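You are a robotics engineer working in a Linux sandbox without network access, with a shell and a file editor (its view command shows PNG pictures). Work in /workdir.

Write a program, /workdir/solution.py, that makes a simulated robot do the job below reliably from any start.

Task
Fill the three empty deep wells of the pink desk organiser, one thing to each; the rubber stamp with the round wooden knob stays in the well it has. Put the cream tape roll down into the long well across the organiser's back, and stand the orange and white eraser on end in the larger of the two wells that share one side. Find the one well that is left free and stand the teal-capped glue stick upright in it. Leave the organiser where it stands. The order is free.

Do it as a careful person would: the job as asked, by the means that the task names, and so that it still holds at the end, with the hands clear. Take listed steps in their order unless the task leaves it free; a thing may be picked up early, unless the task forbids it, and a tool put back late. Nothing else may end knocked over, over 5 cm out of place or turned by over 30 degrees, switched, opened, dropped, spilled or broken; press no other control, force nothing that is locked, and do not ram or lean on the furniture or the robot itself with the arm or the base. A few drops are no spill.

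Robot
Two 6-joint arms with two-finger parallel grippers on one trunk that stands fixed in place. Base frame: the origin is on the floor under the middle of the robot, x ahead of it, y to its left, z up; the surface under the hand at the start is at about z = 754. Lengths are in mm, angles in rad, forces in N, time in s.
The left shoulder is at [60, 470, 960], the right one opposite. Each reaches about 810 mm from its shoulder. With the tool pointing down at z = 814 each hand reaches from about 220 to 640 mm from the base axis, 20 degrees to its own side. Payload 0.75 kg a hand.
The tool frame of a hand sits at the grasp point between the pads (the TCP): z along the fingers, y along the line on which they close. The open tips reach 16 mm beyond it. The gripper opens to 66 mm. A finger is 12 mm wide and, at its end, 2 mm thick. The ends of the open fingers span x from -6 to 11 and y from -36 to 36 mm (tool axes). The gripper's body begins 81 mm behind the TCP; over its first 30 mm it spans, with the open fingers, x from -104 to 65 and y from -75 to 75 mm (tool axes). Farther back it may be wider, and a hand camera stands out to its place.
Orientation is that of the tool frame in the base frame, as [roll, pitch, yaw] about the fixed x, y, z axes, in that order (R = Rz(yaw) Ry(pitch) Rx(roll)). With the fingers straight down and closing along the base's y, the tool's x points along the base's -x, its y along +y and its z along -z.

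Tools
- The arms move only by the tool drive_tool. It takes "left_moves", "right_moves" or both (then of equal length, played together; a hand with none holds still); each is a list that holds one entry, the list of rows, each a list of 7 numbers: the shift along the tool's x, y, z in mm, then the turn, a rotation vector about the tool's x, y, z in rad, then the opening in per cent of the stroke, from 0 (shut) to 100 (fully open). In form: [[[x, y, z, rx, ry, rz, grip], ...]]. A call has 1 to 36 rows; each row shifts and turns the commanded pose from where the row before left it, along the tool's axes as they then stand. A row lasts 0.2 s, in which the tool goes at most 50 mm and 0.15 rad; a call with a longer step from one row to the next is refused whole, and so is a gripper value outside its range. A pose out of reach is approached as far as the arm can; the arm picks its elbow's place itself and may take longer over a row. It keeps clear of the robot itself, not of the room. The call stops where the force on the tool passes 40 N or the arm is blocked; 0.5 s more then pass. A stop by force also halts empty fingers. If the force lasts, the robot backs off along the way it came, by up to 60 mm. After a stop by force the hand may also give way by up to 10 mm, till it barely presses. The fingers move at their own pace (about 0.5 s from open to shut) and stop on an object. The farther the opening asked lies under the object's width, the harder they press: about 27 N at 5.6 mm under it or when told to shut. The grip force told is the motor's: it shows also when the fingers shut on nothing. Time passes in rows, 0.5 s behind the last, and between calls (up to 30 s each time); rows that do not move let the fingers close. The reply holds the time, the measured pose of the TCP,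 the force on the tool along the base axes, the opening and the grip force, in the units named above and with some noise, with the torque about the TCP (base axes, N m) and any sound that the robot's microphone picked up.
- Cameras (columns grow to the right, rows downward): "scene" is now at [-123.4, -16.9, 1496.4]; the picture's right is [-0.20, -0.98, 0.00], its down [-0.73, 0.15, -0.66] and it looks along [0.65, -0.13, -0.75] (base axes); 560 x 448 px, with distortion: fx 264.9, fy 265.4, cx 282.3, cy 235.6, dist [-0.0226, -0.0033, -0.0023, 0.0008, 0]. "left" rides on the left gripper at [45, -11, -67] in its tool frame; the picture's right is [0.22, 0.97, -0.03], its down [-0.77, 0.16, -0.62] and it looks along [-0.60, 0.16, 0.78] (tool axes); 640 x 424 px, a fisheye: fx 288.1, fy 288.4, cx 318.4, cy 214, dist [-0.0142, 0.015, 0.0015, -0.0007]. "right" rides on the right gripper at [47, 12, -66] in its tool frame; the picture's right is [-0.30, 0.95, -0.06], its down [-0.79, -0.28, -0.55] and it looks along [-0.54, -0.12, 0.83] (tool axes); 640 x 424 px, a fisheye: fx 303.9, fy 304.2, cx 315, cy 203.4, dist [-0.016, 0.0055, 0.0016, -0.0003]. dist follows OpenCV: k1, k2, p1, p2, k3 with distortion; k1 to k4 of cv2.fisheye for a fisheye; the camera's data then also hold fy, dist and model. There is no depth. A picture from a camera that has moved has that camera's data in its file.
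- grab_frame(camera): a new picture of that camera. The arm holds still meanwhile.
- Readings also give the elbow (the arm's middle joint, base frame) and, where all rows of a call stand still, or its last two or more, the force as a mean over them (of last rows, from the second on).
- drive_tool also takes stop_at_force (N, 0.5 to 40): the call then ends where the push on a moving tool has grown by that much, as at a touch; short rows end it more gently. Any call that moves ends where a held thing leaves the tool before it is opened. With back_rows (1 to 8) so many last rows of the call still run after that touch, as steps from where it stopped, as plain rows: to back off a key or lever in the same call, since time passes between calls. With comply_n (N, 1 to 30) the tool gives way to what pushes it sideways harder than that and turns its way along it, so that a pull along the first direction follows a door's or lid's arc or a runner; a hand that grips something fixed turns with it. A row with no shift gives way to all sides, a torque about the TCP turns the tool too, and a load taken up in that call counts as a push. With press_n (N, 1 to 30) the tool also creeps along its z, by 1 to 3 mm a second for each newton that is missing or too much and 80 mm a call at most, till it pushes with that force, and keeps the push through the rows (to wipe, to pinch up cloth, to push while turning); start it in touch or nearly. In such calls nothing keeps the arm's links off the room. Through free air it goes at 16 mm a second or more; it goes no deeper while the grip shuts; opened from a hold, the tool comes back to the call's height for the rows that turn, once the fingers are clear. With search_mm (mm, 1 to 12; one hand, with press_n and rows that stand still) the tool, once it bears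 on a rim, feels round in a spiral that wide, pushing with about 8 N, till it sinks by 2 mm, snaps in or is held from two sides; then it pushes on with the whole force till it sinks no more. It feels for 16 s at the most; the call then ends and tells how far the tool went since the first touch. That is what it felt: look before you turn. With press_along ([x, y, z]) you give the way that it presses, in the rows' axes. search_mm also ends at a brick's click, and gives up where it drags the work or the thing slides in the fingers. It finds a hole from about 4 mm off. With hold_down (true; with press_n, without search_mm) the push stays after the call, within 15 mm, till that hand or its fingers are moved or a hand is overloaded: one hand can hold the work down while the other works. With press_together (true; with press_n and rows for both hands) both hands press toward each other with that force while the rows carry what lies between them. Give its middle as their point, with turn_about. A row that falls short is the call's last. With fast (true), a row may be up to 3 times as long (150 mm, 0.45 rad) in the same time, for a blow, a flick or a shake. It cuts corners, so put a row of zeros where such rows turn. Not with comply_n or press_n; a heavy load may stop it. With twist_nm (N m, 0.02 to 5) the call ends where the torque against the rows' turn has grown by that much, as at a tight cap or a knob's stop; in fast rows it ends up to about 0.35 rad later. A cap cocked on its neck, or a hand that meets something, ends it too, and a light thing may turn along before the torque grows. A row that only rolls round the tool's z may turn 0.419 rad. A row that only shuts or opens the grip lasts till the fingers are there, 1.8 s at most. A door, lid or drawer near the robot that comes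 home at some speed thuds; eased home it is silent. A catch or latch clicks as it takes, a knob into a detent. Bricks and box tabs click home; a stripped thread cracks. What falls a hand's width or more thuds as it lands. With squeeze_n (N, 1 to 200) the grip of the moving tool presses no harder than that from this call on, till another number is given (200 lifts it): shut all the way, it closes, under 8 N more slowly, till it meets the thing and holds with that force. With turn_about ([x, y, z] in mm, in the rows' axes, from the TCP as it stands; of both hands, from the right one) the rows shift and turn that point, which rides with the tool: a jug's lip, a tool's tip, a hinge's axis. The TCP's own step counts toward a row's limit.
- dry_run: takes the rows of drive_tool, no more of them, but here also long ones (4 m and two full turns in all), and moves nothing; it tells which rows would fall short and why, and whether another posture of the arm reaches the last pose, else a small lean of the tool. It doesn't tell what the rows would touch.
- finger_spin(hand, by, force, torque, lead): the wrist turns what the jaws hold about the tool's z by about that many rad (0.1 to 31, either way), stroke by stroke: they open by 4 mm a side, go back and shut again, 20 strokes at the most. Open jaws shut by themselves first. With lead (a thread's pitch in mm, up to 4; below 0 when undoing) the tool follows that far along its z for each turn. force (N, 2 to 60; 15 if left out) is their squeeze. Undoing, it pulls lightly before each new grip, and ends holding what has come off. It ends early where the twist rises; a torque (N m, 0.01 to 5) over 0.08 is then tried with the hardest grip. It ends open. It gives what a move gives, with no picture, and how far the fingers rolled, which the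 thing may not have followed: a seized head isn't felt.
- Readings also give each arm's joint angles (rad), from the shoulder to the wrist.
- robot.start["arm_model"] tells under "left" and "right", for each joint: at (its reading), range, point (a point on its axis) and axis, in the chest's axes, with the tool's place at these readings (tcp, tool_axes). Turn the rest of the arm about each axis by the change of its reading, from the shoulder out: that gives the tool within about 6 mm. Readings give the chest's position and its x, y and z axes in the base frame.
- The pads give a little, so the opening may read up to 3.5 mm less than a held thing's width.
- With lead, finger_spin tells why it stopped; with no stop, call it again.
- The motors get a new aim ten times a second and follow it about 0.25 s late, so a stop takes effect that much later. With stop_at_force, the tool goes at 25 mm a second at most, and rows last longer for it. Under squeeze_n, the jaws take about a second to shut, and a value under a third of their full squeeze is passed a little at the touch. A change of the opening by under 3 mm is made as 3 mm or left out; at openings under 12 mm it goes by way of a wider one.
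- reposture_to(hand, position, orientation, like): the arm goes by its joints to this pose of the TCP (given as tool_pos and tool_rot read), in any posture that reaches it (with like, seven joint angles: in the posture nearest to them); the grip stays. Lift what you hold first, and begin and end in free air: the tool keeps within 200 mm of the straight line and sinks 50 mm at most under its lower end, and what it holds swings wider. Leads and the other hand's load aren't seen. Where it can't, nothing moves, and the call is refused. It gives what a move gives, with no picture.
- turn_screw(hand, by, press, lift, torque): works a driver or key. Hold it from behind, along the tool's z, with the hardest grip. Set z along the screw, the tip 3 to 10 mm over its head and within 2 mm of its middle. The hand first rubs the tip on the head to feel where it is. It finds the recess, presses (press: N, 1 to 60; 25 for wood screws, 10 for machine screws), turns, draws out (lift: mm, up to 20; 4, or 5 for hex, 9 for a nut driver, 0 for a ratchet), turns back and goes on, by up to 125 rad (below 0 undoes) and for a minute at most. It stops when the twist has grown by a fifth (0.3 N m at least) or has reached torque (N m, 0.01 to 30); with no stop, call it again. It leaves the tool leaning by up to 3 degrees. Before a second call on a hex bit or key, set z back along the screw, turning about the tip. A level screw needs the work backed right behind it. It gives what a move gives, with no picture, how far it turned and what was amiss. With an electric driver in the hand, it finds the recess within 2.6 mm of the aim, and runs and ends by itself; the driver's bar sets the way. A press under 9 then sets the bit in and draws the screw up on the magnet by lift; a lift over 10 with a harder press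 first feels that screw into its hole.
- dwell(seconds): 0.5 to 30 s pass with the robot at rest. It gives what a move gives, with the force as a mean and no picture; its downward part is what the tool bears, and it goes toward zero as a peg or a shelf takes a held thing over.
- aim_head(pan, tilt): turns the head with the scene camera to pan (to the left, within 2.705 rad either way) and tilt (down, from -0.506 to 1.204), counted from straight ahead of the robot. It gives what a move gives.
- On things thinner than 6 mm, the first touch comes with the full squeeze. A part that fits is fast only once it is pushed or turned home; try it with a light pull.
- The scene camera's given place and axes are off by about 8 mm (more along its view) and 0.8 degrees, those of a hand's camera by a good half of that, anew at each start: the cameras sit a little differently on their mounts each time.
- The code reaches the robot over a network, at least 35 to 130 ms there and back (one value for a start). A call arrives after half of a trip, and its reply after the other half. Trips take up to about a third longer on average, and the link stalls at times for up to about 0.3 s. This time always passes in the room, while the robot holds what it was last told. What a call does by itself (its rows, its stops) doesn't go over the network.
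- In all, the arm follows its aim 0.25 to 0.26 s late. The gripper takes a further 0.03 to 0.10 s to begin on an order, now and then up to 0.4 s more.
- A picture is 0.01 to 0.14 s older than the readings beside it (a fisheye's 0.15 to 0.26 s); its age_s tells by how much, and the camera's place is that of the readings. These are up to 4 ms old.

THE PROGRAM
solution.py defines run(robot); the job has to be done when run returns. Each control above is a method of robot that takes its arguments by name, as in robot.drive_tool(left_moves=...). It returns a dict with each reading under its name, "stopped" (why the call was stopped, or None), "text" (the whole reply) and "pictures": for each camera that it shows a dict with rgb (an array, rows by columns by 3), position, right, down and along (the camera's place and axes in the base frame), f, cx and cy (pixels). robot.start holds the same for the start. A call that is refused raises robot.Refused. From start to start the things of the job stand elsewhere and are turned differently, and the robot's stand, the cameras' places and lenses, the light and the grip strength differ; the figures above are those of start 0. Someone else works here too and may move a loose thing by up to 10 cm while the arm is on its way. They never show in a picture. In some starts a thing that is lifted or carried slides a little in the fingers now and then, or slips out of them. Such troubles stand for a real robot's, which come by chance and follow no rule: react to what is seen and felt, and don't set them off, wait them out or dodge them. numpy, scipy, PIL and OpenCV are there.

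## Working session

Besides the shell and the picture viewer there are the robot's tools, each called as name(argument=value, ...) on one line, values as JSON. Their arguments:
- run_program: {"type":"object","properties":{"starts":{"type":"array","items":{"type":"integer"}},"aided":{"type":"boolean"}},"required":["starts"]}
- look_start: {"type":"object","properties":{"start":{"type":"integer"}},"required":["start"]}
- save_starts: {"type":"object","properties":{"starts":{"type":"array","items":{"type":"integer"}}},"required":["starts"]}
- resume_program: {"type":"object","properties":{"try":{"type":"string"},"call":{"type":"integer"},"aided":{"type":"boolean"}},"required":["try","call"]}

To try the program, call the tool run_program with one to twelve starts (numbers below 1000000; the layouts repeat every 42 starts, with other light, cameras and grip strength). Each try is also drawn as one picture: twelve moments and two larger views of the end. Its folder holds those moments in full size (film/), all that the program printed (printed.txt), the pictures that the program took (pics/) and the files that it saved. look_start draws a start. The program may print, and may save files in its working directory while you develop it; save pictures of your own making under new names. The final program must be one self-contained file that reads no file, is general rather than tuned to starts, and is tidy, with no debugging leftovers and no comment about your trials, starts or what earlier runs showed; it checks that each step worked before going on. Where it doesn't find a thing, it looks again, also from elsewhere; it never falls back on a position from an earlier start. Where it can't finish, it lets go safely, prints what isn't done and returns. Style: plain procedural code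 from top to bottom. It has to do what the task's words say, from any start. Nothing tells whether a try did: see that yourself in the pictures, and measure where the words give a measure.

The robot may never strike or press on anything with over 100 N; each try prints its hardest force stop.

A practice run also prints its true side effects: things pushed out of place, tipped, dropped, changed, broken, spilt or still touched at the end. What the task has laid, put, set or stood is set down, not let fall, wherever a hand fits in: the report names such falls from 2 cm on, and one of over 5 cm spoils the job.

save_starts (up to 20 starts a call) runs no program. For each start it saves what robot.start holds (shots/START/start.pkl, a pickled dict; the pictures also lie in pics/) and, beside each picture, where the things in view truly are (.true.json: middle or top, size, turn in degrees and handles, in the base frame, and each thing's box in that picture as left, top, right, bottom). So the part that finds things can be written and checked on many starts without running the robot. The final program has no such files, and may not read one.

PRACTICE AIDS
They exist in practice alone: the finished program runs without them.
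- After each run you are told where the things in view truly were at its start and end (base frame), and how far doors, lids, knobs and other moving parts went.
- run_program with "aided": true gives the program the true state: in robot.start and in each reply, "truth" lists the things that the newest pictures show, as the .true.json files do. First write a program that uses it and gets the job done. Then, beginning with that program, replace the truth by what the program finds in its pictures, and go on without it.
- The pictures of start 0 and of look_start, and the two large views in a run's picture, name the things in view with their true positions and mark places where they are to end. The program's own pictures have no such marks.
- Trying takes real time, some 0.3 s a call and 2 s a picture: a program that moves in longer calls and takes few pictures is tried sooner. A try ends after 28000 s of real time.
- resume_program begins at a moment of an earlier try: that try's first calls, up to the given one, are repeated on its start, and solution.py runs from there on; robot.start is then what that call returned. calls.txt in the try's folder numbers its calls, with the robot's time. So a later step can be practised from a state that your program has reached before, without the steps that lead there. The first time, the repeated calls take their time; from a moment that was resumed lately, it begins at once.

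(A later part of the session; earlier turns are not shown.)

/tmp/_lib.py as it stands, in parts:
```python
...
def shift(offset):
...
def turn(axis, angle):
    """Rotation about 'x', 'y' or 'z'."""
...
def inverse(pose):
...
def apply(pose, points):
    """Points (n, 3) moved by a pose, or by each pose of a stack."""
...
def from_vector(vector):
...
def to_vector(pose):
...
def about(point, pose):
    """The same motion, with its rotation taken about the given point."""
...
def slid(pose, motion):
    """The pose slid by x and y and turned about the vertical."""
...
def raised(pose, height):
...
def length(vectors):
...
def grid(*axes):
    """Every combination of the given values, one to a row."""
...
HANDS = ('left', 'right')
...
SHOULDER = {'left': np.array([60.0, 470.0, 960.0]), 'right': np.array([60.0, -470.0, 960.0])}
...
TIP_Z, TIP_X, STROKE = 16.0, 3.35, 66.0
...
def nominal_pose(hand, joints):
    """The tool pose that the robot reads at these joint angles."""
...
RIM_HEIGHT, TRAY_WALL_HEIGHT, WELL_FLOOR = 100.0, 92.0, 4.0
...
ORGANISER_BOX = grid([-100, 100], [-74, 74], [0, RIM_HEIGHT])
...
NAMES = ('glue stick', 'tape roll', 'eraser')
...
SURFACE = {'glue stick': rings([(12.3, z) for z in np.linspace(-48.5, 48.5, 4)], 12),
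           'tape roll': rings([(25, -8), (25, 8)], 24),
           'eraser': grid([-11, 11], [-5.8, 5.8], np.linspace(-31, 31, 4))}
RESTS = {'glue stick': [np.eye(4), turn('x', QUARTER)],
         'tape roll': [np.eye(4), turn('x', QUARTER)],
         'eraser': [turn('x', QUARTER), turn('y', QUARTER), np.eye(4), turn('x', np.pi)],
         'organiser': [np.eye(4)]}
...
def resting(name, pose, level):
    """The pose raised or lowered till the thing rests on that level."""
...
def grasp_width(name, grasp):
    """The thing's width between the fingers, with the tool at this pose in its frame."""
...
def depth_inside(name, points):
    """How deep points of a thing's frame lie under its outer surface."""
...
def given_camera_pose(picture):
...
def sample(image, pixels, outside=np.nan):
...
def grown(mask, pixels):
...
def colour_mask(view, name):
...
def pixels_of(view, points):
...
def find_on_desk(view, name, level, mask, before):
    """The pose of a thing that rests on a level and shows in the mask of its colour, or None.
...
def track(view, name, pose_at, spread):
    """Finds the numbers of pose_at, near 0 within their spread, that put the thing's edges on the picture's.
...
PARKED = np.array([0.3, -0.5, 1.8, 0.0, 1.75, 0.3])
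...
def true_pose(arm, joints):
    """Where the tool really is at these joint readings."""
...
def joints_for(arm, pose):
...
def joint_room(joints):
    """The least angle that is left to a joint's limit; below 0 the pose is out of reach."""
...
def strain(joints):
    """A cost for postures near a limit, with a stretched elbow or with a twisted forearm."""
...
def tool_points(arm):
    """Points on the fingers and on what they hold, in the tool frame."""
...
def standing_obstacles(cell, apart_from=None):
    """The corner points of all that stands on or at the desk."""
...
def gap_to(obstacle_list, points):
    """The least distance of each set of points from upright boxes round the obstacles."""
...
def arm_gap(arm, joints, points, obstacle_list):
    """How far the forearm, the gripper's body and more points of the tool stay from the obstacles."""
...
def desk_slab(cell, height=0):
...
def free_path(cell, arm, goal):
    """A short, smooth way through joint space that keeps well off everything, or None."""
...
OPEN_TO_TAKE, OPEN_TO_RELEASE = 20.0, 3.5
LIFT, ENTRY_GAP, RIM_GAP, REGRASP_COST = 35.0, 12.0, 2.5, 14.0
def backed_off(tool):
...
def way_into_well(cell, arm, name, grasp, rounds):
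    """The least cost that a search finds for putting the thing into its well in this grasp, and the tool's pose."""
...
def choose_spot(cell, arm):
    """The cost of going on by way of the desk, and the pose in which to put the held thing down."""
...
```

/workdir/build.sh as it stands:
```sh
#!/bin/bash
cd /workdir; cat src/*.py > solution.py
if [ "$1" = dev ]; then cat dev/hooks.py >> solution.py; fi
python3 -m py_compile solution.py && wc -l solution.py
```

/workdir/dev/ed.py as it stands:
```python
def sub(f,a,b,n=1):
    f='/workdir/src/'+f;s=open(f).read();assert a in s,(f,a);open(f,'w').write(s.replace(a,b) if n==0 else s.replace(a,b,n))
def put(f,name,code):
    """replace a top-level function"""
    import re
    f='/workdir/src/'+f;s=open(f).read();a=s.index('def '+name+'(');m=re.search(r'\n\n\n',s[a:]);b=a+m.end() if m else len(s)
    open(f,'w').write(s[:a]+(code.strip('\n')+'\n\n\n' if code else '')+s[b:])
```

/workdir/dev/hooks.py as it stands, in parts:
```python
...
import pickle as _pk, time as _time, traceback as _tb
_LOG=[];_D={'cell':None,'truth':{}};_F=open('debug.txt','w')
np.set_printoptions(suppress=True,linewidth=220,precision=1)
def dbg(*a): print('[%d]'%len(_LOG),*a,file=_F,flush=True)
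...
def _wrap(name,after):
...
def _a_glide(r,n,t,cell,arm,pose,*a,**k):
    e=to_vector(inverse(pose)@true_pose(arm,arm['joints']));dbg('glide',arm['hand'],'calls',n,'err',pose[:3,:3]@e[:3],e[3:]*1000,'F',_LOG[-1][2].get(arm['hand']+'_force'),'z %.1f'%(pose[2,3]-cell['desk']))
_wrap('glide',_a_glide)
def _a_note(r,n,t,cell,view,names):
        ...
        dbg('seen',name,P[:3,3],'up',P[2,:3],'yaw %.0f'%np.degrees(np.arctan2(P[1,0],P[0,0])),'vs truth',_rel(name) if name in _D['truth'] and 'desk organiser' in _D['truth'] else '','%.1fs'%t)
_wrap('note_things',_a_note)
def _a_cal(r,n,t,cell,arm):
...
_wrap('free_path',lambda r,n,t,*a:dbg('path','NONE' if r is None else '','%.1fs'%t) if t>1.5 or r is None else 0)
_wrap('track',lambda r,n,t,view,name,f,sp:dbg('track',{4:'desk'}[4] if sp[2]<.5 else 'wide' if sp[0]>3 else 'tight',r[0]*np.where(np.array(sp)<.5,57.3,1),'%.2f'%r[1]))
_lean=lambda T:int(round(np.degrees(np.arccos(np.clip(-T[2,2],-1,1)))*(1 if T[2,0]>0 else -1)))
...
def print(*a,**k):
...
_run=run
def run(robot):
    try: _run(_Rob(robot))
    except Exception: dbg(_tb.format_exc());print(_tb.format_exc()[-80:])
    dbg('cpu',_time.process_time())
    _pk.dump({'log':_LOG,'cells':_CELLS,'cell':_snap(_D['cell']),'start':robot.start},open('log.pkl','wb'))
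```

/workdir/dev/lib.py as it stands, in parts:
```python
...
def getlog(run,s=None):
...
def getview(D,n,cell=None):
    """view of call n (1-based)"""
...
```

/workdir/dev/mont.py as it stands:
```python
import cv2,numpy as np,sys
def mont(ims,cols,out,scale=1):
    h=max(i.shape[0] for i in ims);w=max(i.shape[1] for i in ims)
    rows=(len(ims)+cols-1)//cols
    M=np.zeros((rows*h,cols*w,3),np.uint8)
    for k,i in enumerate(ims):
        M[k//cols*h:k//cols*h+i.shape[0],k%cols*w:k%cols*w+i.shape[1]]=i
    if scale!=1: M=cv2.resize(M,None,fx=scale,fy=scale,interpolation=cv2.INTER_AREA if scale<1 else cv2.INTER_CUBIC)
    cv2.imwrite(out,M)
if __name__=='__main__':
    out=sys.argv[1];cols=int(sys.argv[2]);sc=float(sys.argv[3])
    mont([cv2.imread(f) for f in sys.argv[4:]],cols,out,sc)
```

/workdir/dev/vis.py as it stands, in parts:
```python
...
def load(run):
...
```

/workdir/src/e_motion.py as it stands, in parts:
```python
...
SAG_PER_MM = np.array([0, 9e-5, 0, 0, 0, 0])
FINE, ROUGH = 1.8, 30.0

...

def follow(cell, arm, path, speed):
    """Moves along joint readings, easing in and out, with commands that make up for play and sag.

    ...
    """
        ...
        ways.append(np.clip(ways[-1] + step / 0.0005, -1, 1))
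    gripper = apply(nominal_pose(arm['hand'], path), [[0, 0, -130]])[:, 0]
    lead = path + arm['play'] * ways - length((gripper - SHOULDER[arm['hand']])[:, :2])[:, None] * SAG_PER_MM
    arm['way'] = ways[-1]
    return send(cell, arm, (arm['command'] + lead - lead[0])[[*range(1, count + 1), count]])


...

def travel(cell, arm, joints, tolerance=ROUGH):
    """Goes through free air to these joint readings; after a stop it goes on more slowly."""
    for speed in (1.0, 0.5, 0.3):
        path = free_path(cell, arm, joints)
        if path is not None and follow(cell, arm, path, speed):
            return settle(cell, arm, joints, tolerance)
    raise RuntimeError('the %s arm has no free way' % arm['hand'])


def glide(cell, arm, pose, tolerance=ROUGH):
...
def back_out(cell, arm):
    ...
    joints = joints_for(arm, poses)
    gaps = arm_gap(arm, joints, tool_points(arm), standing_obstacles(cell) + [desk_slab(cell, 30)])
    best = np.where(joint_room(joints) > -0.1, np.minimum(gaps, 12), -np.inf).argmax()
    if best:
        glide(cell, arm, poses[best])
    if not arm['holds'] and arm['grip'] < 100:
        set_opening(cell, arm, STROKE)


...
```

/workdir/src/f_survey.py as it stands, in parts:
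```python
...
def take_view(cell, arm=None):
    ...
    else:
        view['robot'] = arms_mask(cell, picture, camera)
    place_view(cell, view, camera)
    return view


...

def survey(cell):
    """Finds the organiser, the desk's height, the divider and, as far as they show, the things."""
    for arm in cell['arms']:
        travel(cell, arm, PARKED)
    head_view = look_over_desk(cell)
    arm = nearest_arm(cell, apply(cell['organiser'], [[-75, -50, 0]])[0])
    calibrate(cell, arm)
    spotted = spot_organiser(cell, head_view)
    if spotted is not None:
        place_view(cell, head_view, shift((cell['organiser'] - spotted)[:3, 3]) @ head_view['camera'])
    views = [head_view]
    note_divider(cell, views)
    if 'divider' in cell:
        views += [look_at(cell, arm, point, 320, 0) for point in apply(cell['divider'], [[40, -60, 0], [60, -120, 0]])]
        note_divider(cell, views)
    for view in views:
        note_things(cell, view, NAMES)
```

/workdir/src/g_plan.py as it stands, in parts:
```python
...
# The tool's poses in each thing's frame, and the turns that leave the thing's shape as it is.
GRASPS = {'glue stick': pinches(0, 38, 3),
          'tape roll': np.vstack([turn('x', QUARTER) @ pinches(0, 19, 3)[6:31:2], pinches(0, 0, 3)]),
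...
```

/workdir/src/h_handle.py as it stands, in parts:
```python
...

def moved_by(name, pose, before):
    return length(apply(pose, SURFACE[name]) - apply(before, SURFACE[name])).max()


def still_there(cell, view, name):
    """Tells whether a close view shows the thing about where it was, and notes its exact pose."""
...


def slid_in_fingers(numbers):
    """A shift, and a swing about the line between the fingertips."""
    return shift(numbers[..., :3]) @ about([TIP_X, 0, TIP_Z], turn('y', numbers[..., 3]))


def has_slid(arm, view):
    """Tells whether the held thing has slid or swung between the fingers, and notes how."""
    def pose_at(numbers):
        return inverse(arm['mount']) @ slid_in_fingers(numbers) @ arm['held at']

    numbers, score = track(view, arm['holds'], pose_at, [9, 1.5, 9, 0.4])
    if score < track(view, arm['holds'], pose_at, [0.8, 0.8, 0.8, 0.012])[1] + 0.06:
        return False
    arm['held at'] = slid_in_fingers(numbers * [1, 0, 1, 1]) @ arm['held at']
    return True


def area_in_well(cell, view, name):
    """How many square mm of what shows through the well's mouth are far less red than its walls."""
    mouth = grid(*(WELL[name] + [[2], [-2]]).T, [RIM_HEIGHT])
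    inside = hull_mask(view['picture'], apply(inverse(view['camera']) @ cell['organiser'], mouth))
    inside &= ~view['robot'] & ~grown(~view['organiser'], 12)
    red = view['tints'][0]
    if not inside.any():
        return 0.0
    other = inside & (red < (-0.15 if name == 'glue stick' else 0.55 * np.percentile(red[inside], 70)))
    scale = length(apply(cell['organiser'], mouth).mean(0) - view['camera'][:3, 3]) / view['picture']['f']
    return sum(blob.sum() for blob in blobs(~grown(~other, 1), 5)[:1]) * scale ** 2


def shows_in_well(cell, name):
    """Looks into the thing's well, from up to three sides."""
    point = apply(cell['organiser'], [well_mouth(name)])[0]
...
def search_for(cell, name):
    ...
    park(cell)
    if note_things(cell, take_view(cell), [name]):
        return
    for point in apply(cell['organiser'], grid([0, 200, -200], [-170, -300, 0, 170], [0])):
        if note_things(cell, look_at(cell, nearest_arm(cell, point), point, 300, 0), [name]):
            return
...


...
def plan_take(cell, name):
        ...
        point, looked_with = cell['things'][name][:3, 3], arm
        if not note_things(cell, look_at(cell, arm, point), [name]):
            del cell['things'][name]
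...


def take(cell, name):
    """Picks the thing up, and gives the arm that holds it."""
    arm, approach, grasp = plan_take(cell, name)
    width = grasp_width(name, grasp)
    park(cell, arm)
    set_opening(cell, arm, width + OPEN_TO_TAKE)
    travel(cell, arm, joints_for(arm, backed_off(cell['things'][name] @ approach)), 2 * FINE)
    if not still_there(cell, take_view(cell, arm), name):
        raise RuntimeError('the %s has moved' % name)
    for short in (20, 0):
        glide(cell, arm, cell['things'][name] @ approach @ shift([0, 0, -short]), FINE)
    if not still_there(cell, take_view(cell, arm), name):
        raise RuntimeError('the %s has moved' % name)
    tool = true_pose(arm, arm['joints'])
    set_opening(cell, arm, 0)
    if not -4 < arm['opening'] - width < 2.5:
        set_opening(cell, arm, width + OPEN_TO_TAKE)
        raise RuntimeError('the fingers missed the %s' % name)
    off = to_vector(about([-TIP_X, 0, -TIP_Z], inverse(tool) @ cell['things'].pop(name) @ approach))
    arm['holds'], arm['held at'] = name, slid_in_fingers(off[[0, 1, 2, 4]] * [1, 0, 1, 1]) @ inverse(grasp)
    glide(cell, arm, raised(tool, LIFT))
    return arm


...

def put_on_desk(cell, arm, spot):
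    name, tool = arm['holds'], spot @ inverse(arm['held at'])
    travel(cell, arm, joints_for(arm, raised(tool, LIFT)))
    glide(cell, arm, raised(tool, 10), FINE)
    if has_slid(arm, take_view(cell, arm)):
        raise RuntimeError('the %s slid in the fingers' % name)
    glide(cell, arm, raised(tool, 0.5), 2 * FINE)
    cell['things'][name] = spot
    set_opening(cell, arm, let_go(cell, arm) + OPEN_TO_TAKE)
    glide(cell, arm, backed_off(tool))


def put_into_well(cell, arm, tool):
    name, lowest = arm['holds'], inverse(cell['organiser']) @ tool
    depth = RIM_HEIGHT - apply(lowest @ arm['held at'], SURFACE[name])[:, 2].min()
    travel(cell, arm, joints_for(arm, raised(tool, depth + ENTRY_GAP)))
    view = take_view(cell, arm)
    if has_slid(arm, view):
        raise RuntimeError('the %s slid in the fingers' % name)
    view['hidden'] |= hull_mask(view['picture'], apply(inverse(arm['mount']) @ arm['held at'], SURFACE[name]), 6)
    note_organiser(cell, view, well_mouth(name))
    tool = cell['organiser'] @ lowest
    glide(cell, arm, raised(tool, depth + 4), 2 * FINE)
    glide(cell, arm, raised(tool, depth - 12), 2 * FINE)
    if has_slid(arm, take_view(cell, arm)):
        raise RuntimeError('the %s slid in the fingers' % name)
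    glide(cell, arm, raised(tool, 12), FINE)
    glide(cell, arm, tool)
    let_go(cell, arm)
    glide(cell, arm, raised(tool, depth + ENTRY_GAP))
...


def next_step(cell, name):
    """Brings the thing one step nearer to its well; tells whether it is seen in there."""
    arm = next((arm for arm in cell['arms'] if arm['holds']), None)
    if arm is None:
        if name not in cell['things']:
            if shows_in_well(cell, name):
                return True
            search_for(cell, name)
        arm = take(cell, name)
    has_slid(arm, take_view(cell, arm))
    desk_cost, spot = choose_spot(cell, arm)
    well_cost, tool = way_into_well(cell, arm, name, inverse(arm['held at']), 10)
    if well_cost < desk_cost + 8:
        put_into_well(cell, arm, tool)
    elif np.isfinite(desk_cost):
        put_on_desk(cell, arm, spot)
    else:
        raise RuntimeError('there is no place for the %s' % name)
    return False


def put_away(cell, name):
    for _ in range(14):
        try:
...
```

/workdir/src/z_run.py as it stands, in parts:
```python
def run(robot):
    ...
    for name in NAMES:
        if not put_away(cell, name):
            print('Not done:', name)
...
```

View /tmp/m.png

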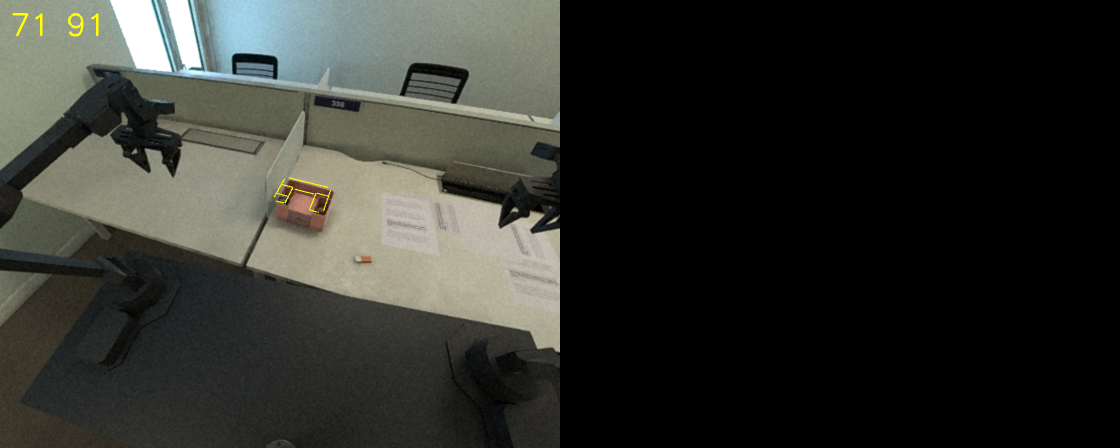

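```bash
cd /workdir/dev && export OMP_NUM_THREADS=1; cp -r ../src /tmp/src3; cat > /tmp/e.py <<'E'
from ed import *
sub('e_motion.py','FINE, ROUGH = 1.8, 30.0','FINE, ROUGH, HELD_BACK = 1.8, 30.0, 13.0')
sub('e_motion.py','def follow(cell, arm, path, speed):','''def lead(arm, joints, ways):
    """How far the commands lie beyond joint readings, after moves that went these ways."""
    gripper = apply(nominal_pose(arm['hand'], joints), [[0, 0, -130]]) - SHOULDER[arm['hand']]
    return arm['play'] * ways - length(gripper[..., :2]) * SAG_PER_MM


def tension(arm):
    """What the commands have beyond their lead. It grows where something holds the arm back."""
    return arm['command'] - arm['joints'] - lead(arm, arm['joints'], arm['way'])


def follow(cell, arm, path, speed):''')
sub('e_motion.py','''    gripper = apply(nominal_pose(arm['hand'], path), [[0, 0, -130]])[:, 0]
    lead = path + arm['play'] * ways - length((gripper - SHOULDER[arm['hand']])[:, :2])[:, None] * SAG_PER_MM
    arm['way'] = ways[-1]
    return send(cell, arm, (arm['command'] + lead - lead[0])[[*range(1, count + 1), count]])
''','''    commands = path + lead(arm, path, ways) + tension(arm)
    arm['way'] = ways[-1]
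    return send(cell, arm, commands[[*range(1, count + 1), count]])
''')
put('e_motion.py','settle','''
def settle(cell, arm, joints, tolerance, slack):
    """Corrects what is left of a move, and tells whether the tool got there without being held back.

    Joints move in small jerks, so as few as possible are used. The slack is the free arm's tension.
    """
    for attempt in range(7):
        off, push = tip_offsets(arm, joints), tension(arm) - slack
        if length(tip_offsets(arm, arm['joints'] + push)) > HELD_BACK and length(off) > 3:
            send(cell, arm, np.linspace(arm['command'], arm['command'] - push, 6))
            return False
        if length(off) < tolerance * (1 + attempt / 6) or attempt == 6:
            return length(off) < tolerance + 4
        effects, choices = tip_offsets(arm, arm['joints'] + np.eye(6) / 1000).T * 1000, []
        for used in grid(*[[0, 1]] * 6)[1:]:
            step = used * np.linalg.solve((effects * used).T @ (effects * used) + 60 * np.eye(6), used * (off @ effects))
            choices.append((length(effects @ step - off) + 0.1 * used.sum() + 0.15 * (step * arm['way'] < 0).sum(), step))
        aim, way = arm['joints'] + min(choices, key=lambda choice: choice[0])[1], arm['way']
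        if follow(cell, arm, np.array([arm['joints'], aim]), 0.4):
            arm['play'] = np.clip(arm['play'] + 0.1 * (arm['way'] - way) * (aim - arm['joints']), 0, 1.5 * PLAY)
        else:
            slack = tension(arm)
''')
put('e_motion.py','travel','''
def travel(cell, arm, joints, tolerance=ROUGH):
    """Goes through free air to these joint readings; after a stop it goes on more slowly."""
    for speed in (1.0, 0.5, 0.3):
        path = free_path(cell, arm, joints)
        if path is not None and follow(cell, arm, path, speed) and settle(cell, arm, joints, tolerance, tension(arm)):
            return
    raise RuntimeError('the %s arm has no free way' % arm['hand'])
''')
put('e_motion.py','glide','''
def glide_till_touch(cell, arm, pose, tolerance=ROUGH):
    """Takes the tool slowly along a straight line to a pose, and tells whether it got there."""
    for speed in (0.25, 0.12):
        here, slack = true_pose(arm, arm['joints']), tension(arm)
        way = to_vector(inverse(here) @ pose)
        path = joints_for(arm, np.array([here @ from_vector(way * share) for share in np.linspace(0, 1, 13)]))
        if follow(cell, arm, path, speed):
            return settle(cell, arm, path[-1], tolerance, slack)
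    return False


def glide(cell, arm, pose, tolerance=ROUGH):
    if not glide_till_touch(cell, arm, pose, tolerance):
        raise RuntimeError('the %s hand is held back' % arm['hand'])


def highest_over(cell, arm, pose, most):
    """The pose raised by up to so much, as far as the arm reaches with ease and keeps clear."""
    poses = raised(pose, np.linspace(0, most, 7))
    joints = joints_for(arm, poses)
    gaps = np.minimum(arm_gap(arm, joints, tool_points(arm), standing_obstacles(cell) + [desk_slab(cell)]), 40)
    return poses[np.argmax(gaps - strain(joints))]
''')
sub('e_motion.py','''    best = np.where(joint_room(joints) > -0.1, np.minimum(gaps, 12), -np.inf).argmax()
    if best:
        glide(cell, arm, poses[best])
''','''    best = np.where(joint_room(joints) > -0.1, np.minimum(gaps, 15), -np.inf).argmax()
    if best:
        glide(cell, arm, poses[best], 4 * FINE)
''')
sub('e_motion.py','desk_slab(cell, 30)','desk_slab(cell, 12)')

sub('f_survey.py','''        view['robot'] = arms_mask(cell, picture, camera)
''','''        view['robot'] = arms_mask(cell, picture, camera)
        camera = shift(cell['head error']) @ camera
''')
put('f_survey.py','note_things','''
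def note_things(cell, view, sought):
    """Notes where the view shows things on the desk, and gives the names of those that it shows.

    It looks for the sought ones, and for others whose known place is in plain view.
    """
    around, seen = shows_near(view, apply(cell['organiser'], [[0, -120, 40]])[0], 480), []
    covered = grown(view['hidden'] | view['robot'], 8).astype(float)
    plain = [name for name, pose in cell['things'].items()
             if name not in sought and not sample(covered, pixels_of(view, apply(pose, SURFACE[name])), 1).any()]
    for name in [*sought, *plain]:
        before = cell['things'].get(name, RESTS[name][0])
        pose = find_on_desk(view, name, cell['desk'], colour_mask(view, name) & around, before)
        if pose is None:
            continue
        line_of_sight = np.linspace(pose[:3, 3], view['camera'][:3, 3], 100)
        if gap_to([apply(cell['organiser'], ORGANISER_BOX)], line_of_sight) > -3:
            cell['things'][name] = pose
            seen.append(name)
    return seen
''')
put('f_survey.py','survey','''
def survey(cell):
    """Finds the organiser, the desk's height, the divider and, as far as they show, the things."""
    for arm in cell['arms']:
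        travel(cell, arm, PARKED)
    head_view = look_over_desk(cell)
    arm = nearest_arm(cell, apply(cell['organiser'], [[-75, -50, 0]])[0])
    calibrate(cell, arm)
    spotted = spot_organiser(cell, head_view)
    if spotted is not None:
        cell['head error'] = cell['head error'] + (cell['organiser'] - spotted)[:3, 3]
        place_view(cell, head_view, shift(cell['head error']) @ given_camera_pose(head_view['picture']))
    views = [head_view]
    note_divider(cell, views)
    if 'divider' in cell:
        views += [look_at(cell, arm, point, 320, 0) for point in apply(cell['divider'], [[40, -60, 0], [60, -120, 0]])]
        note_divider(cell, views)
    cell['things'] = {}
    for view in views:
        note_things(cell, view, [name for name in NAMES if name not in cell['things']])
    return True
''')

put('h_handle.py','moved_by','')
put('h_handle.py','still_there','''
def check_still_there(cell, arm, name):
    """Makes sure that a close view shows the thing about where it was, and notes its exact pose."""
    view = take_view(cell, arm)
    before, to_camera = cell['things'][name], inverse(view['camera'])
    numbers, clarity = track(view, name, lambda n: to_camera @ raised(slid(before, n), n[..., 3]), [5, 5, 0.15, 1.5])
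    if clarity.mean() < 0.4:
        raise RuntimeError('the %s has moved' % name)
    cell['things'][name] = raised(slid(before, numbers), numbers[3])
''')
put('h_handle.py','slid_in_fingers','''
def slid_in_fingers(numbers):
    """A shift, and turns about the point between the fingertips."""
    turns = turn('y', numbers[..., 4]) @ turn('x', numbers[..., 3]) @ turn('z', numbers[..., 5])
    return shift(numbers[..., :3]) @ about([TIP_X, 0, TIP_Z], turns)
''')
put('h_handle.py','has_slid','''
def has_slid(arm, view):
    """Tells whether the held thing has slid or swung between the fingers, and notes how."""
    name, before = arm['holds'], arm['held at']

    def pose_at(numbers):
        poses = slid_in_fingers(numbers) @ arm['held at']
        gripped = depth_inside(name, apply(inverse(poses), grid([-1.5, 8.2], [0], [TIP_Z - 8, TIP_Z]))).max(-1) > -1
        return inverse(arm['mount']) @ np.where(gripped[..., None, None], poses, arm['held at'])

    unmoved = (track(view, name, pose_at, [1, 0.8, 1, 0.012, 0.015, 0.012])[1] - 0.3).sum()
    for share in (0.7, 0.9):
        numbers, clarity = track(view, name, pose_at, [11, 0.8, 11, 0.015, 0.22, 0.015])
        far = length(numbers * [1, 0, 1, 0, 30, 0]) > 3.5
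        if not far or clarity.mean() < 0.45 or share * (clarity - 0.3).sum() < unmoved:
            break
        arm['held at'], unmoved = arm['mount'] @ pose_at(numbers * [1, 0, 1, 0, 1, 0]), (clarity - 0.3).sum()
    return arm['held at'] is not before


def check_hold(cell, arm):
    """Makes sure that the thing is still held as it was, and gives the view that shows it."""
    view = take_view(cell, arm)
    if has_slid(arm, view):
        raise RuntimeError('the %s slid in the fingers' % arm['holds'])
    return view
''')
sub('h_handle.py',"    if note_things(cell, take_view(cell), [name]):","    if name in note_things(cell, take_view(cell), [name]):")
sub('h_handle.py',"        if note_things(cell, look_at(","        if name in note_things(cell, look_at(")
sub('h_handle.py',"        if not note_things(cell, look_at(cell, arm, point), [name]):","        if name not in note_things(cell, look_at(cell, arm, point), [name]):")
put('h_handle.py','take','''
def take(cell, name):
    """Picks the thing up, and gives the arm that holds it."""
    arm, approach, grasp = plan_take(cell, name)
    width = grasp_width(name, grasp)
    park(cell, arm)
    set_opening(cell, arm, width + OPEN_TO_TAKE)
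    travel(cell, arm, joints_for(arm, backed_off(cell['things'][name] @ approach)), 2 * FINE)
    check_still_there(cell, arm, name)
    for short in (20, 0):
        glide(cell, arm, cell['things'][name] @ approach @ shift([0, 0, -short]), FINE)
    check_still_there(cell, arm, name)
    tool = true_pose(arm, arm['joints'])
    set_opening(cell, arm, 0)
    if not -4 < arm['opening'] - width < 2.5:
        set_opening(cell, arm, width + OPEN_TO_TAKE)
        raise RuntimeError('the fingers missed the %s' % name)
    off = to_vector(about([-TIP_X, 0, -TIP_Z], inverse(tool) @ cell['things'].pop(name) @ approach))
    arm['holds'], arm['held at'] = name, slid_in_fingers(off * [1, 0, 1, 0, 1, 0]) @ inverse(grasp)
    arm['taken at'], arm['tries'] = tool, 0
    glide(cell, arm, raised(tool, LIFT))
    return arm
''')
put('h_handle.py','put_on_desk','''
def put_on_desk(cell, arm, spot):
    name, tool = arm['holds'], spot @ inverse(arm['held at'])
    travel(cell, arm, joints_for(arm, raised(tool, LIFT)), 3 * FINE)
    check_hold(cell, arm)
    if glide_till_touch(cell, arm, raised(tool, 10), FINE):
        glide_till_touch(cell, arm, raised(tool, -1.5))
    cell['things'][name] = spot
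    set_opening(cell, arm, let_go(cell, arm) + OPEN_TO_TAKE)
    glide(cell, arm, backed_off(tool))


def put_back(cell):
    """Sets down whatever is held where it was taken."""
    for arm in cell['arms']:
        if arm['holds']:
            pose = arm['taken at'] @ arm['held at']
            put_on_desk(cell, arm, max(pose, resting(arm['holds'], pose, cell['desk']), key=lambda spot: spot[2, 3]))
''')
put('h_handle.py','put_into_well','''
def put_into_well(cell, arm, tool):
    name, lowest = arm['holds'], inverse(cell['organiser']) @ tool
    depth = RIM_HEIGHT - apply(lowest @ arm['held at'], SURFACE[name])[:, 2].min()
    travel(cell, arm, joints_for(arm, highest_over(cell, arm, raised(tool, depth + ENTRY_GAP), 18)), 3 * FINE)
    moved = note_organiser(cell, check_hold(cell, arm), well_mouth(name))
    if moved is not None and moved > 10:
        raise RuntimeError('the organiser has moved')
    tool = cell['organiser'] @ lowest
    glide(cell, arm, raised(tool, depth + 5), 1.5 * FINE)
    glide(cell, arm, raised(tool, depth - 16), 2 * FINE)
    check_hold(cell, arm)
    glide(cell, arm, raised(tool, 12), FINE)
    glide_till_touch(cell, arm, tool)
    let_go(cell, arm)
    glide(cell, arm, raised(tool, depth + ENTRY_GAP))
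''')
put('h_handle.py','next_step','''
def next_step(cell, name):
    """Brings the thing one step nearer to its well; tells whether it is seen in there."""
    arm = next((arm for arm in cell['arms'] if arm['holds'] == name), None)
    if arm is None:
        put_back(cell)
        if name not in cell['things']:
            if shows_in_well(cell, name):
                return True
            search_for(cell, name)
        arm = take(cell, name)
    has_slid(arm, take_view(cell, arm))
    arm['tries'] += 1
    desk_cost, spot = choose_spot(cell, arm)
    well_cost, tool = way_into_well(cell, arm, name, inverse(arm['held at']), 10)
    if arm['tries'] > 3 or not np.isfinite(min(desk_cost, well_cost)):
        put_back(cell)
    elif well_cost < desk_cost + 8:
        put_into_well(cell, arm, tool)
    else:
        put_on_desk(cell, arm, spot)
    return False
''')
put('h_handle.py','put_away','''
def clear_hands(cell):
    put_back(cell)
    for arm in cell['arms']:
        back_out(cell, arm)
    park(cell)
    return True


def keep_trying(cell, times, step, *arguments):
    """Repeats a step, each time from free air, till it tells that it is done; tells whether it did."""
    for _ in range(times):
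        try:
            for arm in cell['arms']:
                back_out(cell, arm)
            if step(cell, *arguments):
                return True
        except (RuntimeError, cell['robot'].Refused) as trouble:
            print('Setback: %s.' % trouble)
    return False
''')
open('/workdir/src/z_run.py','w').write('''def run(robot):
    cell = {'robot': robot, 'arms': [new_arm(robot.start, hand) for hand in HANDS], 'desk': USUAL_DESK_HEIGHT,
            'head error': np.zeros(3), 'things': {}, 'well costs': {}, 'chance': np.random.default_rng(0)}
    not_done = list(NAMES)
    if keep_trying(cell, 3, survey):
        for name in NAMES * 2:
            if name in not_done and keep_trying(cell, 12, next_step, name):
                not_done.remove(name)
    if not keep_trying(cell, 4, clear_hands):
        print('Not done: the hands are not clear.')
    for name in not_done:
        print('Not done: the %s is not in its well.' % name)
''')
E
python3 - < /tmp/e.py
python3 - <<'E'
s=open('/workdir/dev/hooks.py').read()
s=s.replace("_wrap('glide',_a_glide)","""_wrap('glide_till_touch',_a_glide)
def _a_settle(r,n,t,cell,arm,joints,tol,slack):
    _D['push']=length(tip_offsets(arm,arm['joints']+tension(arm)-slack))
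    if not r: dbg('HELD BACK')
_wrap('settle',_a_settle)""").replace("'z %.1f'%(pose[2,3]-cell['desk']))","'z %.1f push %.1f'%(pose[2,3]-cell['desk'],_D.get('push',0)))")
s=s.replace("{4:'desk'}[4] if sp[2]<.5","'desk' if len(sp)==4").replace("'%.2f'%r[1]))","'%.2f sum %.0f'%(r[1].mean(),(r[1]-.3).sum())))")
open('/workdir/dev/hooks.py','w').write(s)
E
cd ..; bash build.sh dev; cd dev
cat > /tmp/t.py <<'E'
from lib import *
import re
R=[]
for f in sorted(glob.glob('/workdir/runs/012_*/log.pkl')):
    D=pickle.load(open(f,'rb'));name=None
    for l in open(f.replace('log.pkl','debug.txt')):
        m=re.match(r'\[(\d+)\] plan take (.*) (left|right)',l)
        if m:name=m.group(2)
        m=re.match(r'\[(\d+)\] track desk',l)
        if m:
            c,arm,v=getview(D,int(m.group(1)));r=[]
            for off in ([0,0,0],[45,0,0],[-30,35,0],[-15,-20,0]):
                b=shift(off)@c['things'][name];tc=inverse(v['camera'])
                n,cl=track(v,name,lambda n:tc@raised(slid(b,n),n[...,3]),[5,5,.15,1.5]);r+=[cl.mean(),length(n[:2]+off[:2])]
            R.append((name,r))
for k in NAMES: print(k);print(np.percentile([r for n,r in R if n==k],[0,10,50,90,100],0).T.round(2))
E
python3 - < /tmp/t.py
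```

```text
1665 solution.py
glue stick
[[ 0.64  0.69  0.74  0.85  0.93]
 [ 0.13  0.22  0.73  1.24  1.27]
 [ 0.    0.13  0.26  0.37  0.39]
 [24.8  29.86 41.92 52.16 56.87]
 [ 0.17  0.18  0.27  0.4   0.48]
 [24.13 24.65 30.97 45.1  48.16]
 [ 0.25  0.27  0.39  0.74  0.78]
 [ 0.68  2.02 17.81 24.01 25.69]]
tape roll
[[ 0.03  0.46  0.68  0.86  0.95]
 [ 0.15  0.34  0.78  1.79 24.14]
 [ 0.02  0.03  0.14  0.33  0.4 ]
 [14.24 24.12 38.01 47.8  53.92]
 [ 0.07  0.1   0.16  0.28  0.37]
 [26.63 30.05 38.73 49.77 51.5 ]
 [ 0.03  0.16  0.27  0.48  0.56]
 [ 0.18  1.45 12.67 24.92 27.1 ]]
eraser
[[ 0.41  0.61  0.7   0.79  0.8 ]
 [ 0.21  0.27  0.63  2.42  6.22]
 [ 0.01  0.03  0.25  0.46  0.78]
 [ 3.06 22.3  32.69 44.97 49.28]
 [ 0.04  0.18  0.26  0.5   0.55]
 [ 2.44 25.3  35.84 46.51 49.67]
 [ 0.21  0.28  0.43  0.68  0.74]
 [ 1.2   3.56 19.68 24.35 25.17]]
```

```bash
cd /workdir && sed -i 's/if clarity.mean() < 0.4:/if clarity.mean() < 0.36:/' src/h_handle.py && sed -i "s/pinches(0, 38, 3)/pinches(0, 34, 3)/" src/g_plan.py && bash build.sh dev; ls runs/012_start69; cat runs/012_start69/printed.txt | tail -5
```

```text
1665 solution.py
calls.txt
debug.txt
film
film.png
log.pkl
pics
printed.txt
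solution.py
Trying again: there is no place for the eraser
Trying again: there is no place for the eraser
Trying again: there is no place for the eraser
Trying again: there is no place for the eraser
Not done: eraser
```

run_program(starts=[69,2,4,5,22,24], aided=true)

```text
start 69: the program ran to its end; ended at 466 s after 201 calls; force stops 0; side effects: none; picture: runs/013_start69/film.png
truly, at the start (base frame, mm): tape roll middle [460.0, -96.0, 750.0], turned 147.0 degrees; glue stick middle [301.0, 70.0, 790.0], turned 116.0 degrees; pink organiser small well top [564.0, -21.0, 746.0], turned -109.0 degrees; eraser middle [374.0, -168.0, 748.0], turned -37.0 degrees; upper drawer of the pink organiser middle [558.0, -96.0, 798.0], slid to 0.0 (shut 0.0, open 72.0); lower drawer of the pink organiser middle [558.0, -96.0, 759.0], slid to 0.0 (shut 0.0, open 72.0); desk organiser middle [590.0, -107.0, 792.0], turned -109.0 degrees; rubber stamp middle [546.0, -169.0, 785.0], turned -19.0 degrees
truly, at the end (base frame, mm): tape roll middle [625.0, -151.0, 769.0], turned -9.0 degrees; glue stick middle [566.0, -24.0, 794.0], turned -112.0 degrees; pink organiser small well top [563.0, -21.0, 746.0], turned -109.0 degrees; eraser middle [608.0, -44.0, 777.0], turned -109.0 degrees
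truly, parts that move: upper drawer of the pink organiser slides from 0 (shut) to 72 (open) mm: 0 at the start, 0 to 0 on the way, 0 at the end; lower drawer of the pink organiser slides from 0 (shut) to 72 (open) mm: 0 at the start, 0 to 0 on the way, 0 at the end
Setback: the tape roll slid in the fingers.
Setback: the eraser has moved.
Setback: the eraser is nowhere in view.

start 2: the program ran to its end; ended at 488 s after 208 calls; force stops 0; side effects: none; picture: runs/013_start2/film.png
truly, at the start (base frame, mm): tape roll middle [384.0, 68.0, 750.0], turned 173.0 degrees; glue stick middle [330.0, 84.0, 790.0], turned -112.0 degrees; pink organiser small well top [501.0, 89.0, 746.0], turned -97.0 degrees; eraser middle [400.0, -180.0, 748.0], turned 94.0 degrees; pink organiser square well top [549.0, 84.0, 746.0], turned -97.0 degrees; upper drawer of the pink organiser middle [512.0, 14.0, 798.0], slid to 0.0 (shut 0.0, open 72.0); rubber stamp middle [515.0, -60.0, 785.0], turned -7.0 degrees; lower drawer of the pink organiser middle [512.0, 14.0, 758.0], slid to 0.0 (shut 0.0, open 72.0); desk organiser middle [545.0, 10.0, 792.0], turned -97.0 degrees
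truly, at the end (base frame, mm): tape roll middle [585.0, -41.0, 771.0], turned 122.0 degrees; glue stick middle [501.0, 91.0, 794.0], turned -123.0 degrees; pink organiser small well top [501.0, 90.0, 746.0], turned -97.0 degrees; eraser middle [543.0, 85.0, 777.0], turned -10.0 degrees
truly, parts that move: upper drawer of the pink organiser slides from 0 (shut) to 72 (open) mm: 0 at the start, 0 to 0 on the way, 0 at the end; lower drawer of the pink organiser slides from 0 (shut) to 72 (open) mm: 0 at the start, 0 to 0 on the way, 0 at the end
Setback: the tape roll slid in the fingers.
Setback: the eraser slipped out of the fingers.
Setback: the eraser is not where it was.

start 4: the program ran to its end; ended at 381 s after 172 calls; force stops 0; side effects: none; picture: runs/013_start4/film.png
truly, at the start (base frame, mm): tape roll middle [361.0, 162.0, 761.0], turned -106.0 degrees; glue stick middle [423.0, 140.0, 801.0], turned -147.0 degrees; pink organiser small well top [474.0, 197.0, 757.0], turned -84.0 degrees; eraser middle [296.0, -10.0, 759.0], turned -174.0 degrees; upper drawer of the pink organiser middle [501.0, 126.0, 809.0], slid to 0.0 (shut 0.0, open 72.0); rubber stamp middle [520.0, 54.0, 796.0], turned 6.0 degrees; desk organiser middle [534.0, 129.0, 803.0], turned -84.0 degrees; lower drawer of the pink organiser middle [501.0, 126.0, 770.0], slid to 0.0 (shut 0.0, open 72.0)
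truly, at the end (base frame, mm): tape roll middle [581.0, 181.0, 782.0], turned 95.0 degrees; glue stick middle [475.0, 198.0, 805.0], turned 35.0 degrees; pink organiser small well top [474.0, 197.0, 757.0], turned -84.0 degrees; eraser middle [521.0, 202.0, 788.0], turned 171.0 degrees
truly, parts that move: upper drawer of the pink organiser slides from 0 (shut) to 72 (open) mm: 0 at the start, 0 to 0 on the way, 0 at the end; lower drawer of the pink organiser slides from 0 (shut) to 72 (open) mm: 0 at the start, 0 to 0 on the way, 0 at the end
Setback: the tape roll has moved.

start 5: the program ran to its end; ended at 387 s after 170 calls; force stops 0; side effects: none; picture: runs/013_start5/film.png
truly, at the start (base frame, mm): tape roll middle [379.0, 10.0, 762.0], turned -131.0 degrees; glue stick middle [273.0, 142.0, 803.0], turned 79.0 degrees; pink organiser small well top [453.0, 91.0, 758.0], turned -89.0 degrees; eraser middle [311.0, -190.0, 760.0], turned 94.0 degrees; upper drawer of the pink organiser middle [473.0, 18.0, 810.0], slid to 0.0 (shut 0.0, open 72.0); rubber stamp middle [486.0, -55.0, 797.0], turned 1.0 degrees; desk organiser middle [507.0, 18.0, 804.0], turned -89.0 degrees; lower drawer of the pink organiser middle [473.0, 18.0, 771.0], slid to 0.0 (shut 0.0, open 72.0); printed sheet middle [648.0, -262.0, 755.0], its own corners [[489.0, -174.0, 754.0], [511.0, -382.0, 756.0], [806.0, -350.0, 763.0], [784.0, -142.0, 754.0]], 100% lying open
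truly, at the end (base frame, mm): tape roll middle [555.0, 44.0, 783.0], turned 108.0 degrees; glue stick middle [449.0, 86.0, 807.0], turned 79.0 degrees; pink organiser small well top [450.0, 90.0, 758.0], turned -88.0 degrees; eraser middle [498.0, 93.0, 789.0], turned 171.0 degrees
truly, parts that move: upper drawer of the pink organiser slides from 0 (shut) to 72 (open) mm: 0 at the start, 0 to 0 on the way, 0 at the end; lower drawer of the pink organiser slides from 0 (shut) to 72 (open) mm: 0 at the start, 0 to 0 on the way, 0 at the end
Setback: the left hand is held back.

start 22: the program ran to its end; ended at 305 s after 147 calls; force stops 0; side effects: none; picture: runs/013_start22/film.png
truly, at the start (base frame, mm): tape roll middle [167.0, 748.0, 768.0], turned -176.0 degrees; glue stick middle [111.0, 812.0, 808.0], turned 82.0 degrees; pink organiser small well top [55.0, 937.0, 764.0], turned 9.0 degrees; eraser middle [429.0, 774.0, 765.0], turned 105.0 degrees; upper drawer of the pink organiser middle [125.0, 967.0, 816.0], slid to 0.0 (shut 0.0, open 72.0); desk organiser middle [120.0, 1000.0, 810.0], turned 9.0 degrees; lower drawer of the pink organiser middle [125.0, 967.0, 776.0], slid to 0.0 (shut 0.0, open 72.0); rubber stamp middle [195.0, 990.0, 803.0], turned 99.0 degrees
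truly, at the end (base frame, mm): tape roll middle [75.0, 1054.0, 789.0], turned -168.0 degrees; glue stick middle [54.0, 938.0, 812.0], turned 178.0 degrees; pink organiser small well top [55.0, 937.0, 764.0], turned 9.0 degrees; eraser middle [49.0, 985.0, 795.0], turned -96.0 degrees
truly, parts that move: upper drawer of the pink organiser slides from 0 (shut) to 72 (open) mm: 0 at the start, 0 to 0 on the way, 0 at the end; lower drawer of the pink organiser slides from 0 (shut) to 72 (open) mm: 0 at the start, 0 to 0 on the way, 0 at the end

start 24: the program ran to its end; ended at 346 s after 164 calls; force stops 2, the hardest at 40 N; side effects: none; picture: runs/013_start24/film.png
truly, at the start (base frame, mm): tape roll middle [218.0, 711.0, 766.0], turned 92.0 degrees; glue stick middle [116.0, 796.0, 807.0], turned 132.0 degrees; pink organiser small well top [152.0, 877.0, 762.0], turned 3.0 degrees; eraser middle [351.0, 718.0, 764.0], turned -172.0 degrees; pink organiser square well top [149.0, 925.0, 762.0], turned 3.0 degrees
truly, at the end (base frame, mm): tape roll middle [262.0, 978.0, 788.0], turned -166.0 degrees; pink organiser long well top [219.0, 982.0, 762.0], turned 3.0 degrees; glue stick middle [152.0, 878.0, 811.0], turned 176.0 degrees; eraser middle [156.0, 926.0, 793.0], turned 91.0 degrees; pink organiser square well top [149.0, 925.0, 762.0], turned 3.0 degrees
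truly, parts that move: upper drawer of the pink organiser slides from 0 (shut) to 72 (open) mm: 0 at the start, 0 to 0 on the way, 0 at the end; lower drawer of the pink organiser slides from 0 (shut) to 72 (open) mm: 0 at the start, 0 to 0 on the way, 0 at the end
Setback: the eraser has moved.
Setback: the left hand is held back.
```

```bash
cd /workdir/dev && export OMP_NUM_THREADS=1; python3 -c "
from lib import *
D=getlog(13,5)
for t in D['log'][-1][2]['truth']: print(t)
" | cut -c1-420; for s in 5 24; do grep -B9 -A3 "held back" ../runs/013_start$s/debug.txt | cut -c1-160; echo; done; grep STOPPED ../runs/013_start24/debug.txt | cut -c1-80; grep -B6 -A32 "eraser has moved" ../runs/013_start69/debug.txt | cut -c1-150
```

```text
{'name': 'tape roll', 'centre': [555.0, 44.0, 783.0], 'size': [50.0, 50.0, 16.0], 'yaw': 108.0, 'tilt': 90, 'foot_top_z': [748.0, 818.0]}
{'name': 'glue stick', 'centre': [449.0, 86.0, 807.0], 'size': [25.0, 24.0, 97.0], 'yaw': 79.0, 'tilt': 0, 'foot_top_z': [758.0, 855.0]}
{'name': 'pink organiser small well', 'top': [450.0, 90.0, 758.0], 'size': [45.0, 36.0], 'yaw': -88.0}
{'name': 'eraser', 'centre': [498.0, 93.0, 789.0], 'size': [62.0, 22.0, 12.0], 'yaw': 171.0, 'tilt': 90, 'foot_top_z': [758.0, 820.0]}
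[118] plan take eraser left lean 35 1.5s
[119] opening 42.0 -> 41.9 0.1 []
[121] track desk [ 0.3  0.9 -0.1  0.1] 0.75 sum 50
[123] glide left calls 2 err [ 0.1 -0.9 -0. ] [ 0.6 -0.   2.3] F [1.6, -4.4, 2.6] z 33.4 push 2.3
[125] glide left calls 2 err [-0.1 -0.4 -0.8] [ 1.1 -6.   1. ] F [-10.3, 24.2, 4.6] z 17.1 push 2.0
[126] track desk [-0.1 -0.6  0.4 -0.3] 0.75 sum 72
[127] opening 0.0 -> 20.8 32.9 []
[129] HELD BACK
[129] glide left calls 2 err [ -4.9   8.5 -17.5] [-14.4 -31.4  -9.9] F [10.6, -22.6, -6.7] z 51.3 push 7.9
[129] PRINT Setback: the left hand is held back.
[130] glide left calls 1 err [ 1.   0.1 -2.1] [ 2.9 -5.6  0.2] F [-0.3, 2.3, -9.5] z 53.8 push 2.3
[131] track tight [-0.1  0.1 -0.2 -0.1  0.1  0.1] 0.81 sum 68
[131] track wide [-0.1  0.1 -1.3 -0.   0.6  0.1] 0.81 sum 69

[129] opening 66.0 -> 65.8 0.1 []
[131] seen eraser [116.7 683.6 788.4] up [-0.  0. -1.] yaw -81 vs truth [-7.2  2.3  0. ] 0.1s
[131] plan take eraser left lean 0 0.4s
[132] opening 31.6 -> 31.9 0.0 []
[135] track desk [ 7.4 -2.1 -3.9 -0.6] 0.39 sum 5
[136] glide left calls 1 err [1.  0.1 1.2] [ 1.   2.7 -1.2] F [0.5, 1.7, 8.0] z 88.4 push 1.5
[137] STOPPED stopped in row 8 (left hand): the force on the tool passed its limit at 40 N (the readings are from after the stop); the commanded pose is now the
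[138] STOPPED stopped in row 7 (left hand): the force on the tool passed its limit at 40 N (the readings are from after the stop); the commanded pose is now the
[138] glide left calls 2 err [-2.3  6.2 10.1] [  2.1 -27.9   0.7] F [-2.1, -4.3, 5.0] z 68.4 push 1.5
[138] PRINT Setback: the left hand is held back.
[139] glide left calls 1 err [-0.2 -1.8 -2. ] [-0.7 -0.4 -1.7] F [-1.0, 0.8, -12.3] z 98.5 push 2.8
[140] opening 66.0 -> 65.8 0.0 []
[142] seen eraser [119.5 684.4 788.4] up [-0.  0. -1.] yaw 46 vs truth [-6.4  2.1 -0. ] 0.1s

[137] STOPPED stopped in row 8 (left hand): the force on the tool passed its lim
[138] STOPPED stopped in row 7 (left hand): the force on the tool passed its lim
[126] plan take eraser right lean -45 0.8s
[127] opening 31.6 -> 31.9 0.1 []
[130] track desk [-7.9 -4.5  4.9 -0. ] 0.55 sum 19
[132] glide right calls 2 err [-0.5 -0.3 -0.2] [ 1.  -2.8 -3.5] F [12.2, 12.3, -7.5] z 81.4 push 4.7
[134] glide right calls 2 err [ 0.8 -1.  -0.4] [0.3 7.1 2.3] F [11.0, 11.5, -7.8] z 67.3 push 1.4
[135] track desk [ 12.2 -11.4   1.    0.2] 0.17 sum -18
[135] PRINT Setback: the eraser has moved.
[136] glide right calls 1 err [-0.4 -0.3 -1.3] [ 0.7 -3.3  0.2] F [2.1, 2.4, -8.9] z 96.8 push 1.3
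[137] opening 66.0 -> 65.9 0.0 []
[139] seen eraser [ 365.7 -324.1  745.6] up [0. 1. 0.] yaw 180 vs truth [ 0.1 -0.1 -0.2] 0.1s
[139] plan take eraser right lean 40 0.8s
[141] seen eraser [ 365.7 -324.1  745.6] up [0. 1. 0.] yaw 179 vs truth [ 0.1 -0.  -0.2] 0.1s
[141] plan take eraser right lean 40 0.8s
[142] opening 42.0 -> 42.0 0.0 []
[145] track desk [ 1.4 -0.3 -0.  -0. ] 0.71 sum 38
[146] glide right calls 1 err [ 0.7 -0.1  0.6] [ 4.2  2.3 -2.6] F [0.6, 2.3, 5.5] z 31.2 push 1.1
[147] glide right calls 1 err [-0.3  0.8 -0.2] [-4.4  1.6 -1.2] F [0.3, 3.1, 4.4] z 15.9 push 0.9
[148] track desk [ 0.1 -0.5  0.4  0. ] 0.74 sum 57
[149] opening 0.0 -> 21.0 25.4 []
[150] glide right calls 1 err [-1.3 -0.6 -2.7] [-10.    1.9  -1. ] F [5.0, 4.3, -9.6] z 50.6 push 3.1
[151] track tight [-0.5 -0.4 -0.6  0.1  0.2 -0.1] 0.81 sum 54
[151] track wide [ 0.1 -0.1 -2.5  0.2  0.8  0. ] 0.81 sum 55
[151] spot cost 62 [ 367.7 -285.4  770.8] lean -50
[151] way in eraser cost 48 lean -50 drop 40 at [-73.9  -4.3  74.5]
[154] track tight [-0.3 -0.   0.2  0.  -0.4  0.1] 0.80 sum 56
[154] track wide [-0.   0.   0.   0.  -1.7 -0. ] 0.81 sum 57
[154] organiser off None
[155] glide right calls 1 err [-0.6  1.5  1.4] [-7.8 -2.5 -4.6] F [2.7, 1.3, 5.6] z 172.2 push 2.4
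[156] glide right calls 1 err [ 0.3 -0.5 -0. ] [ 2.9  2.7 -3.3] F [1.7, 0.1, 4.9] z 151.2 push 0.7
[157] track tight [-0.   0.1 -0.  -0.   0.   0. ] 0.68 sum 42
[157] track wide [ 0.   0.1 -0.1 -0.  -1.8  0.1] 0.70 sum 44
[160] glide right calls 3 err [-0.6  1.   1.3] [-7.9  2.8  4.6] F [-18.0, -10.6, 2.0] z 122.7 push 3.1
[161] glide right calls 1 err [ 0.4 -0.1  2. ] [-0.3 -6.5  2.8] F [3.0, 1.5, 4.5] z 110.7 push 2.1
[162] opening 25.5 -> 25.8 0.1 []
[163] glide right calls 1 err [ 0.9  0.  -8.7] [-1.7  9.8  3.6] F [0.0, 0.2, -9.1] z 179.2 push 8.7
[164] opening 66.0 -> 65.9 0.1 []
[166] organiser off 0.7
[166] area eraser 0
[168] organiser off 1.1
```

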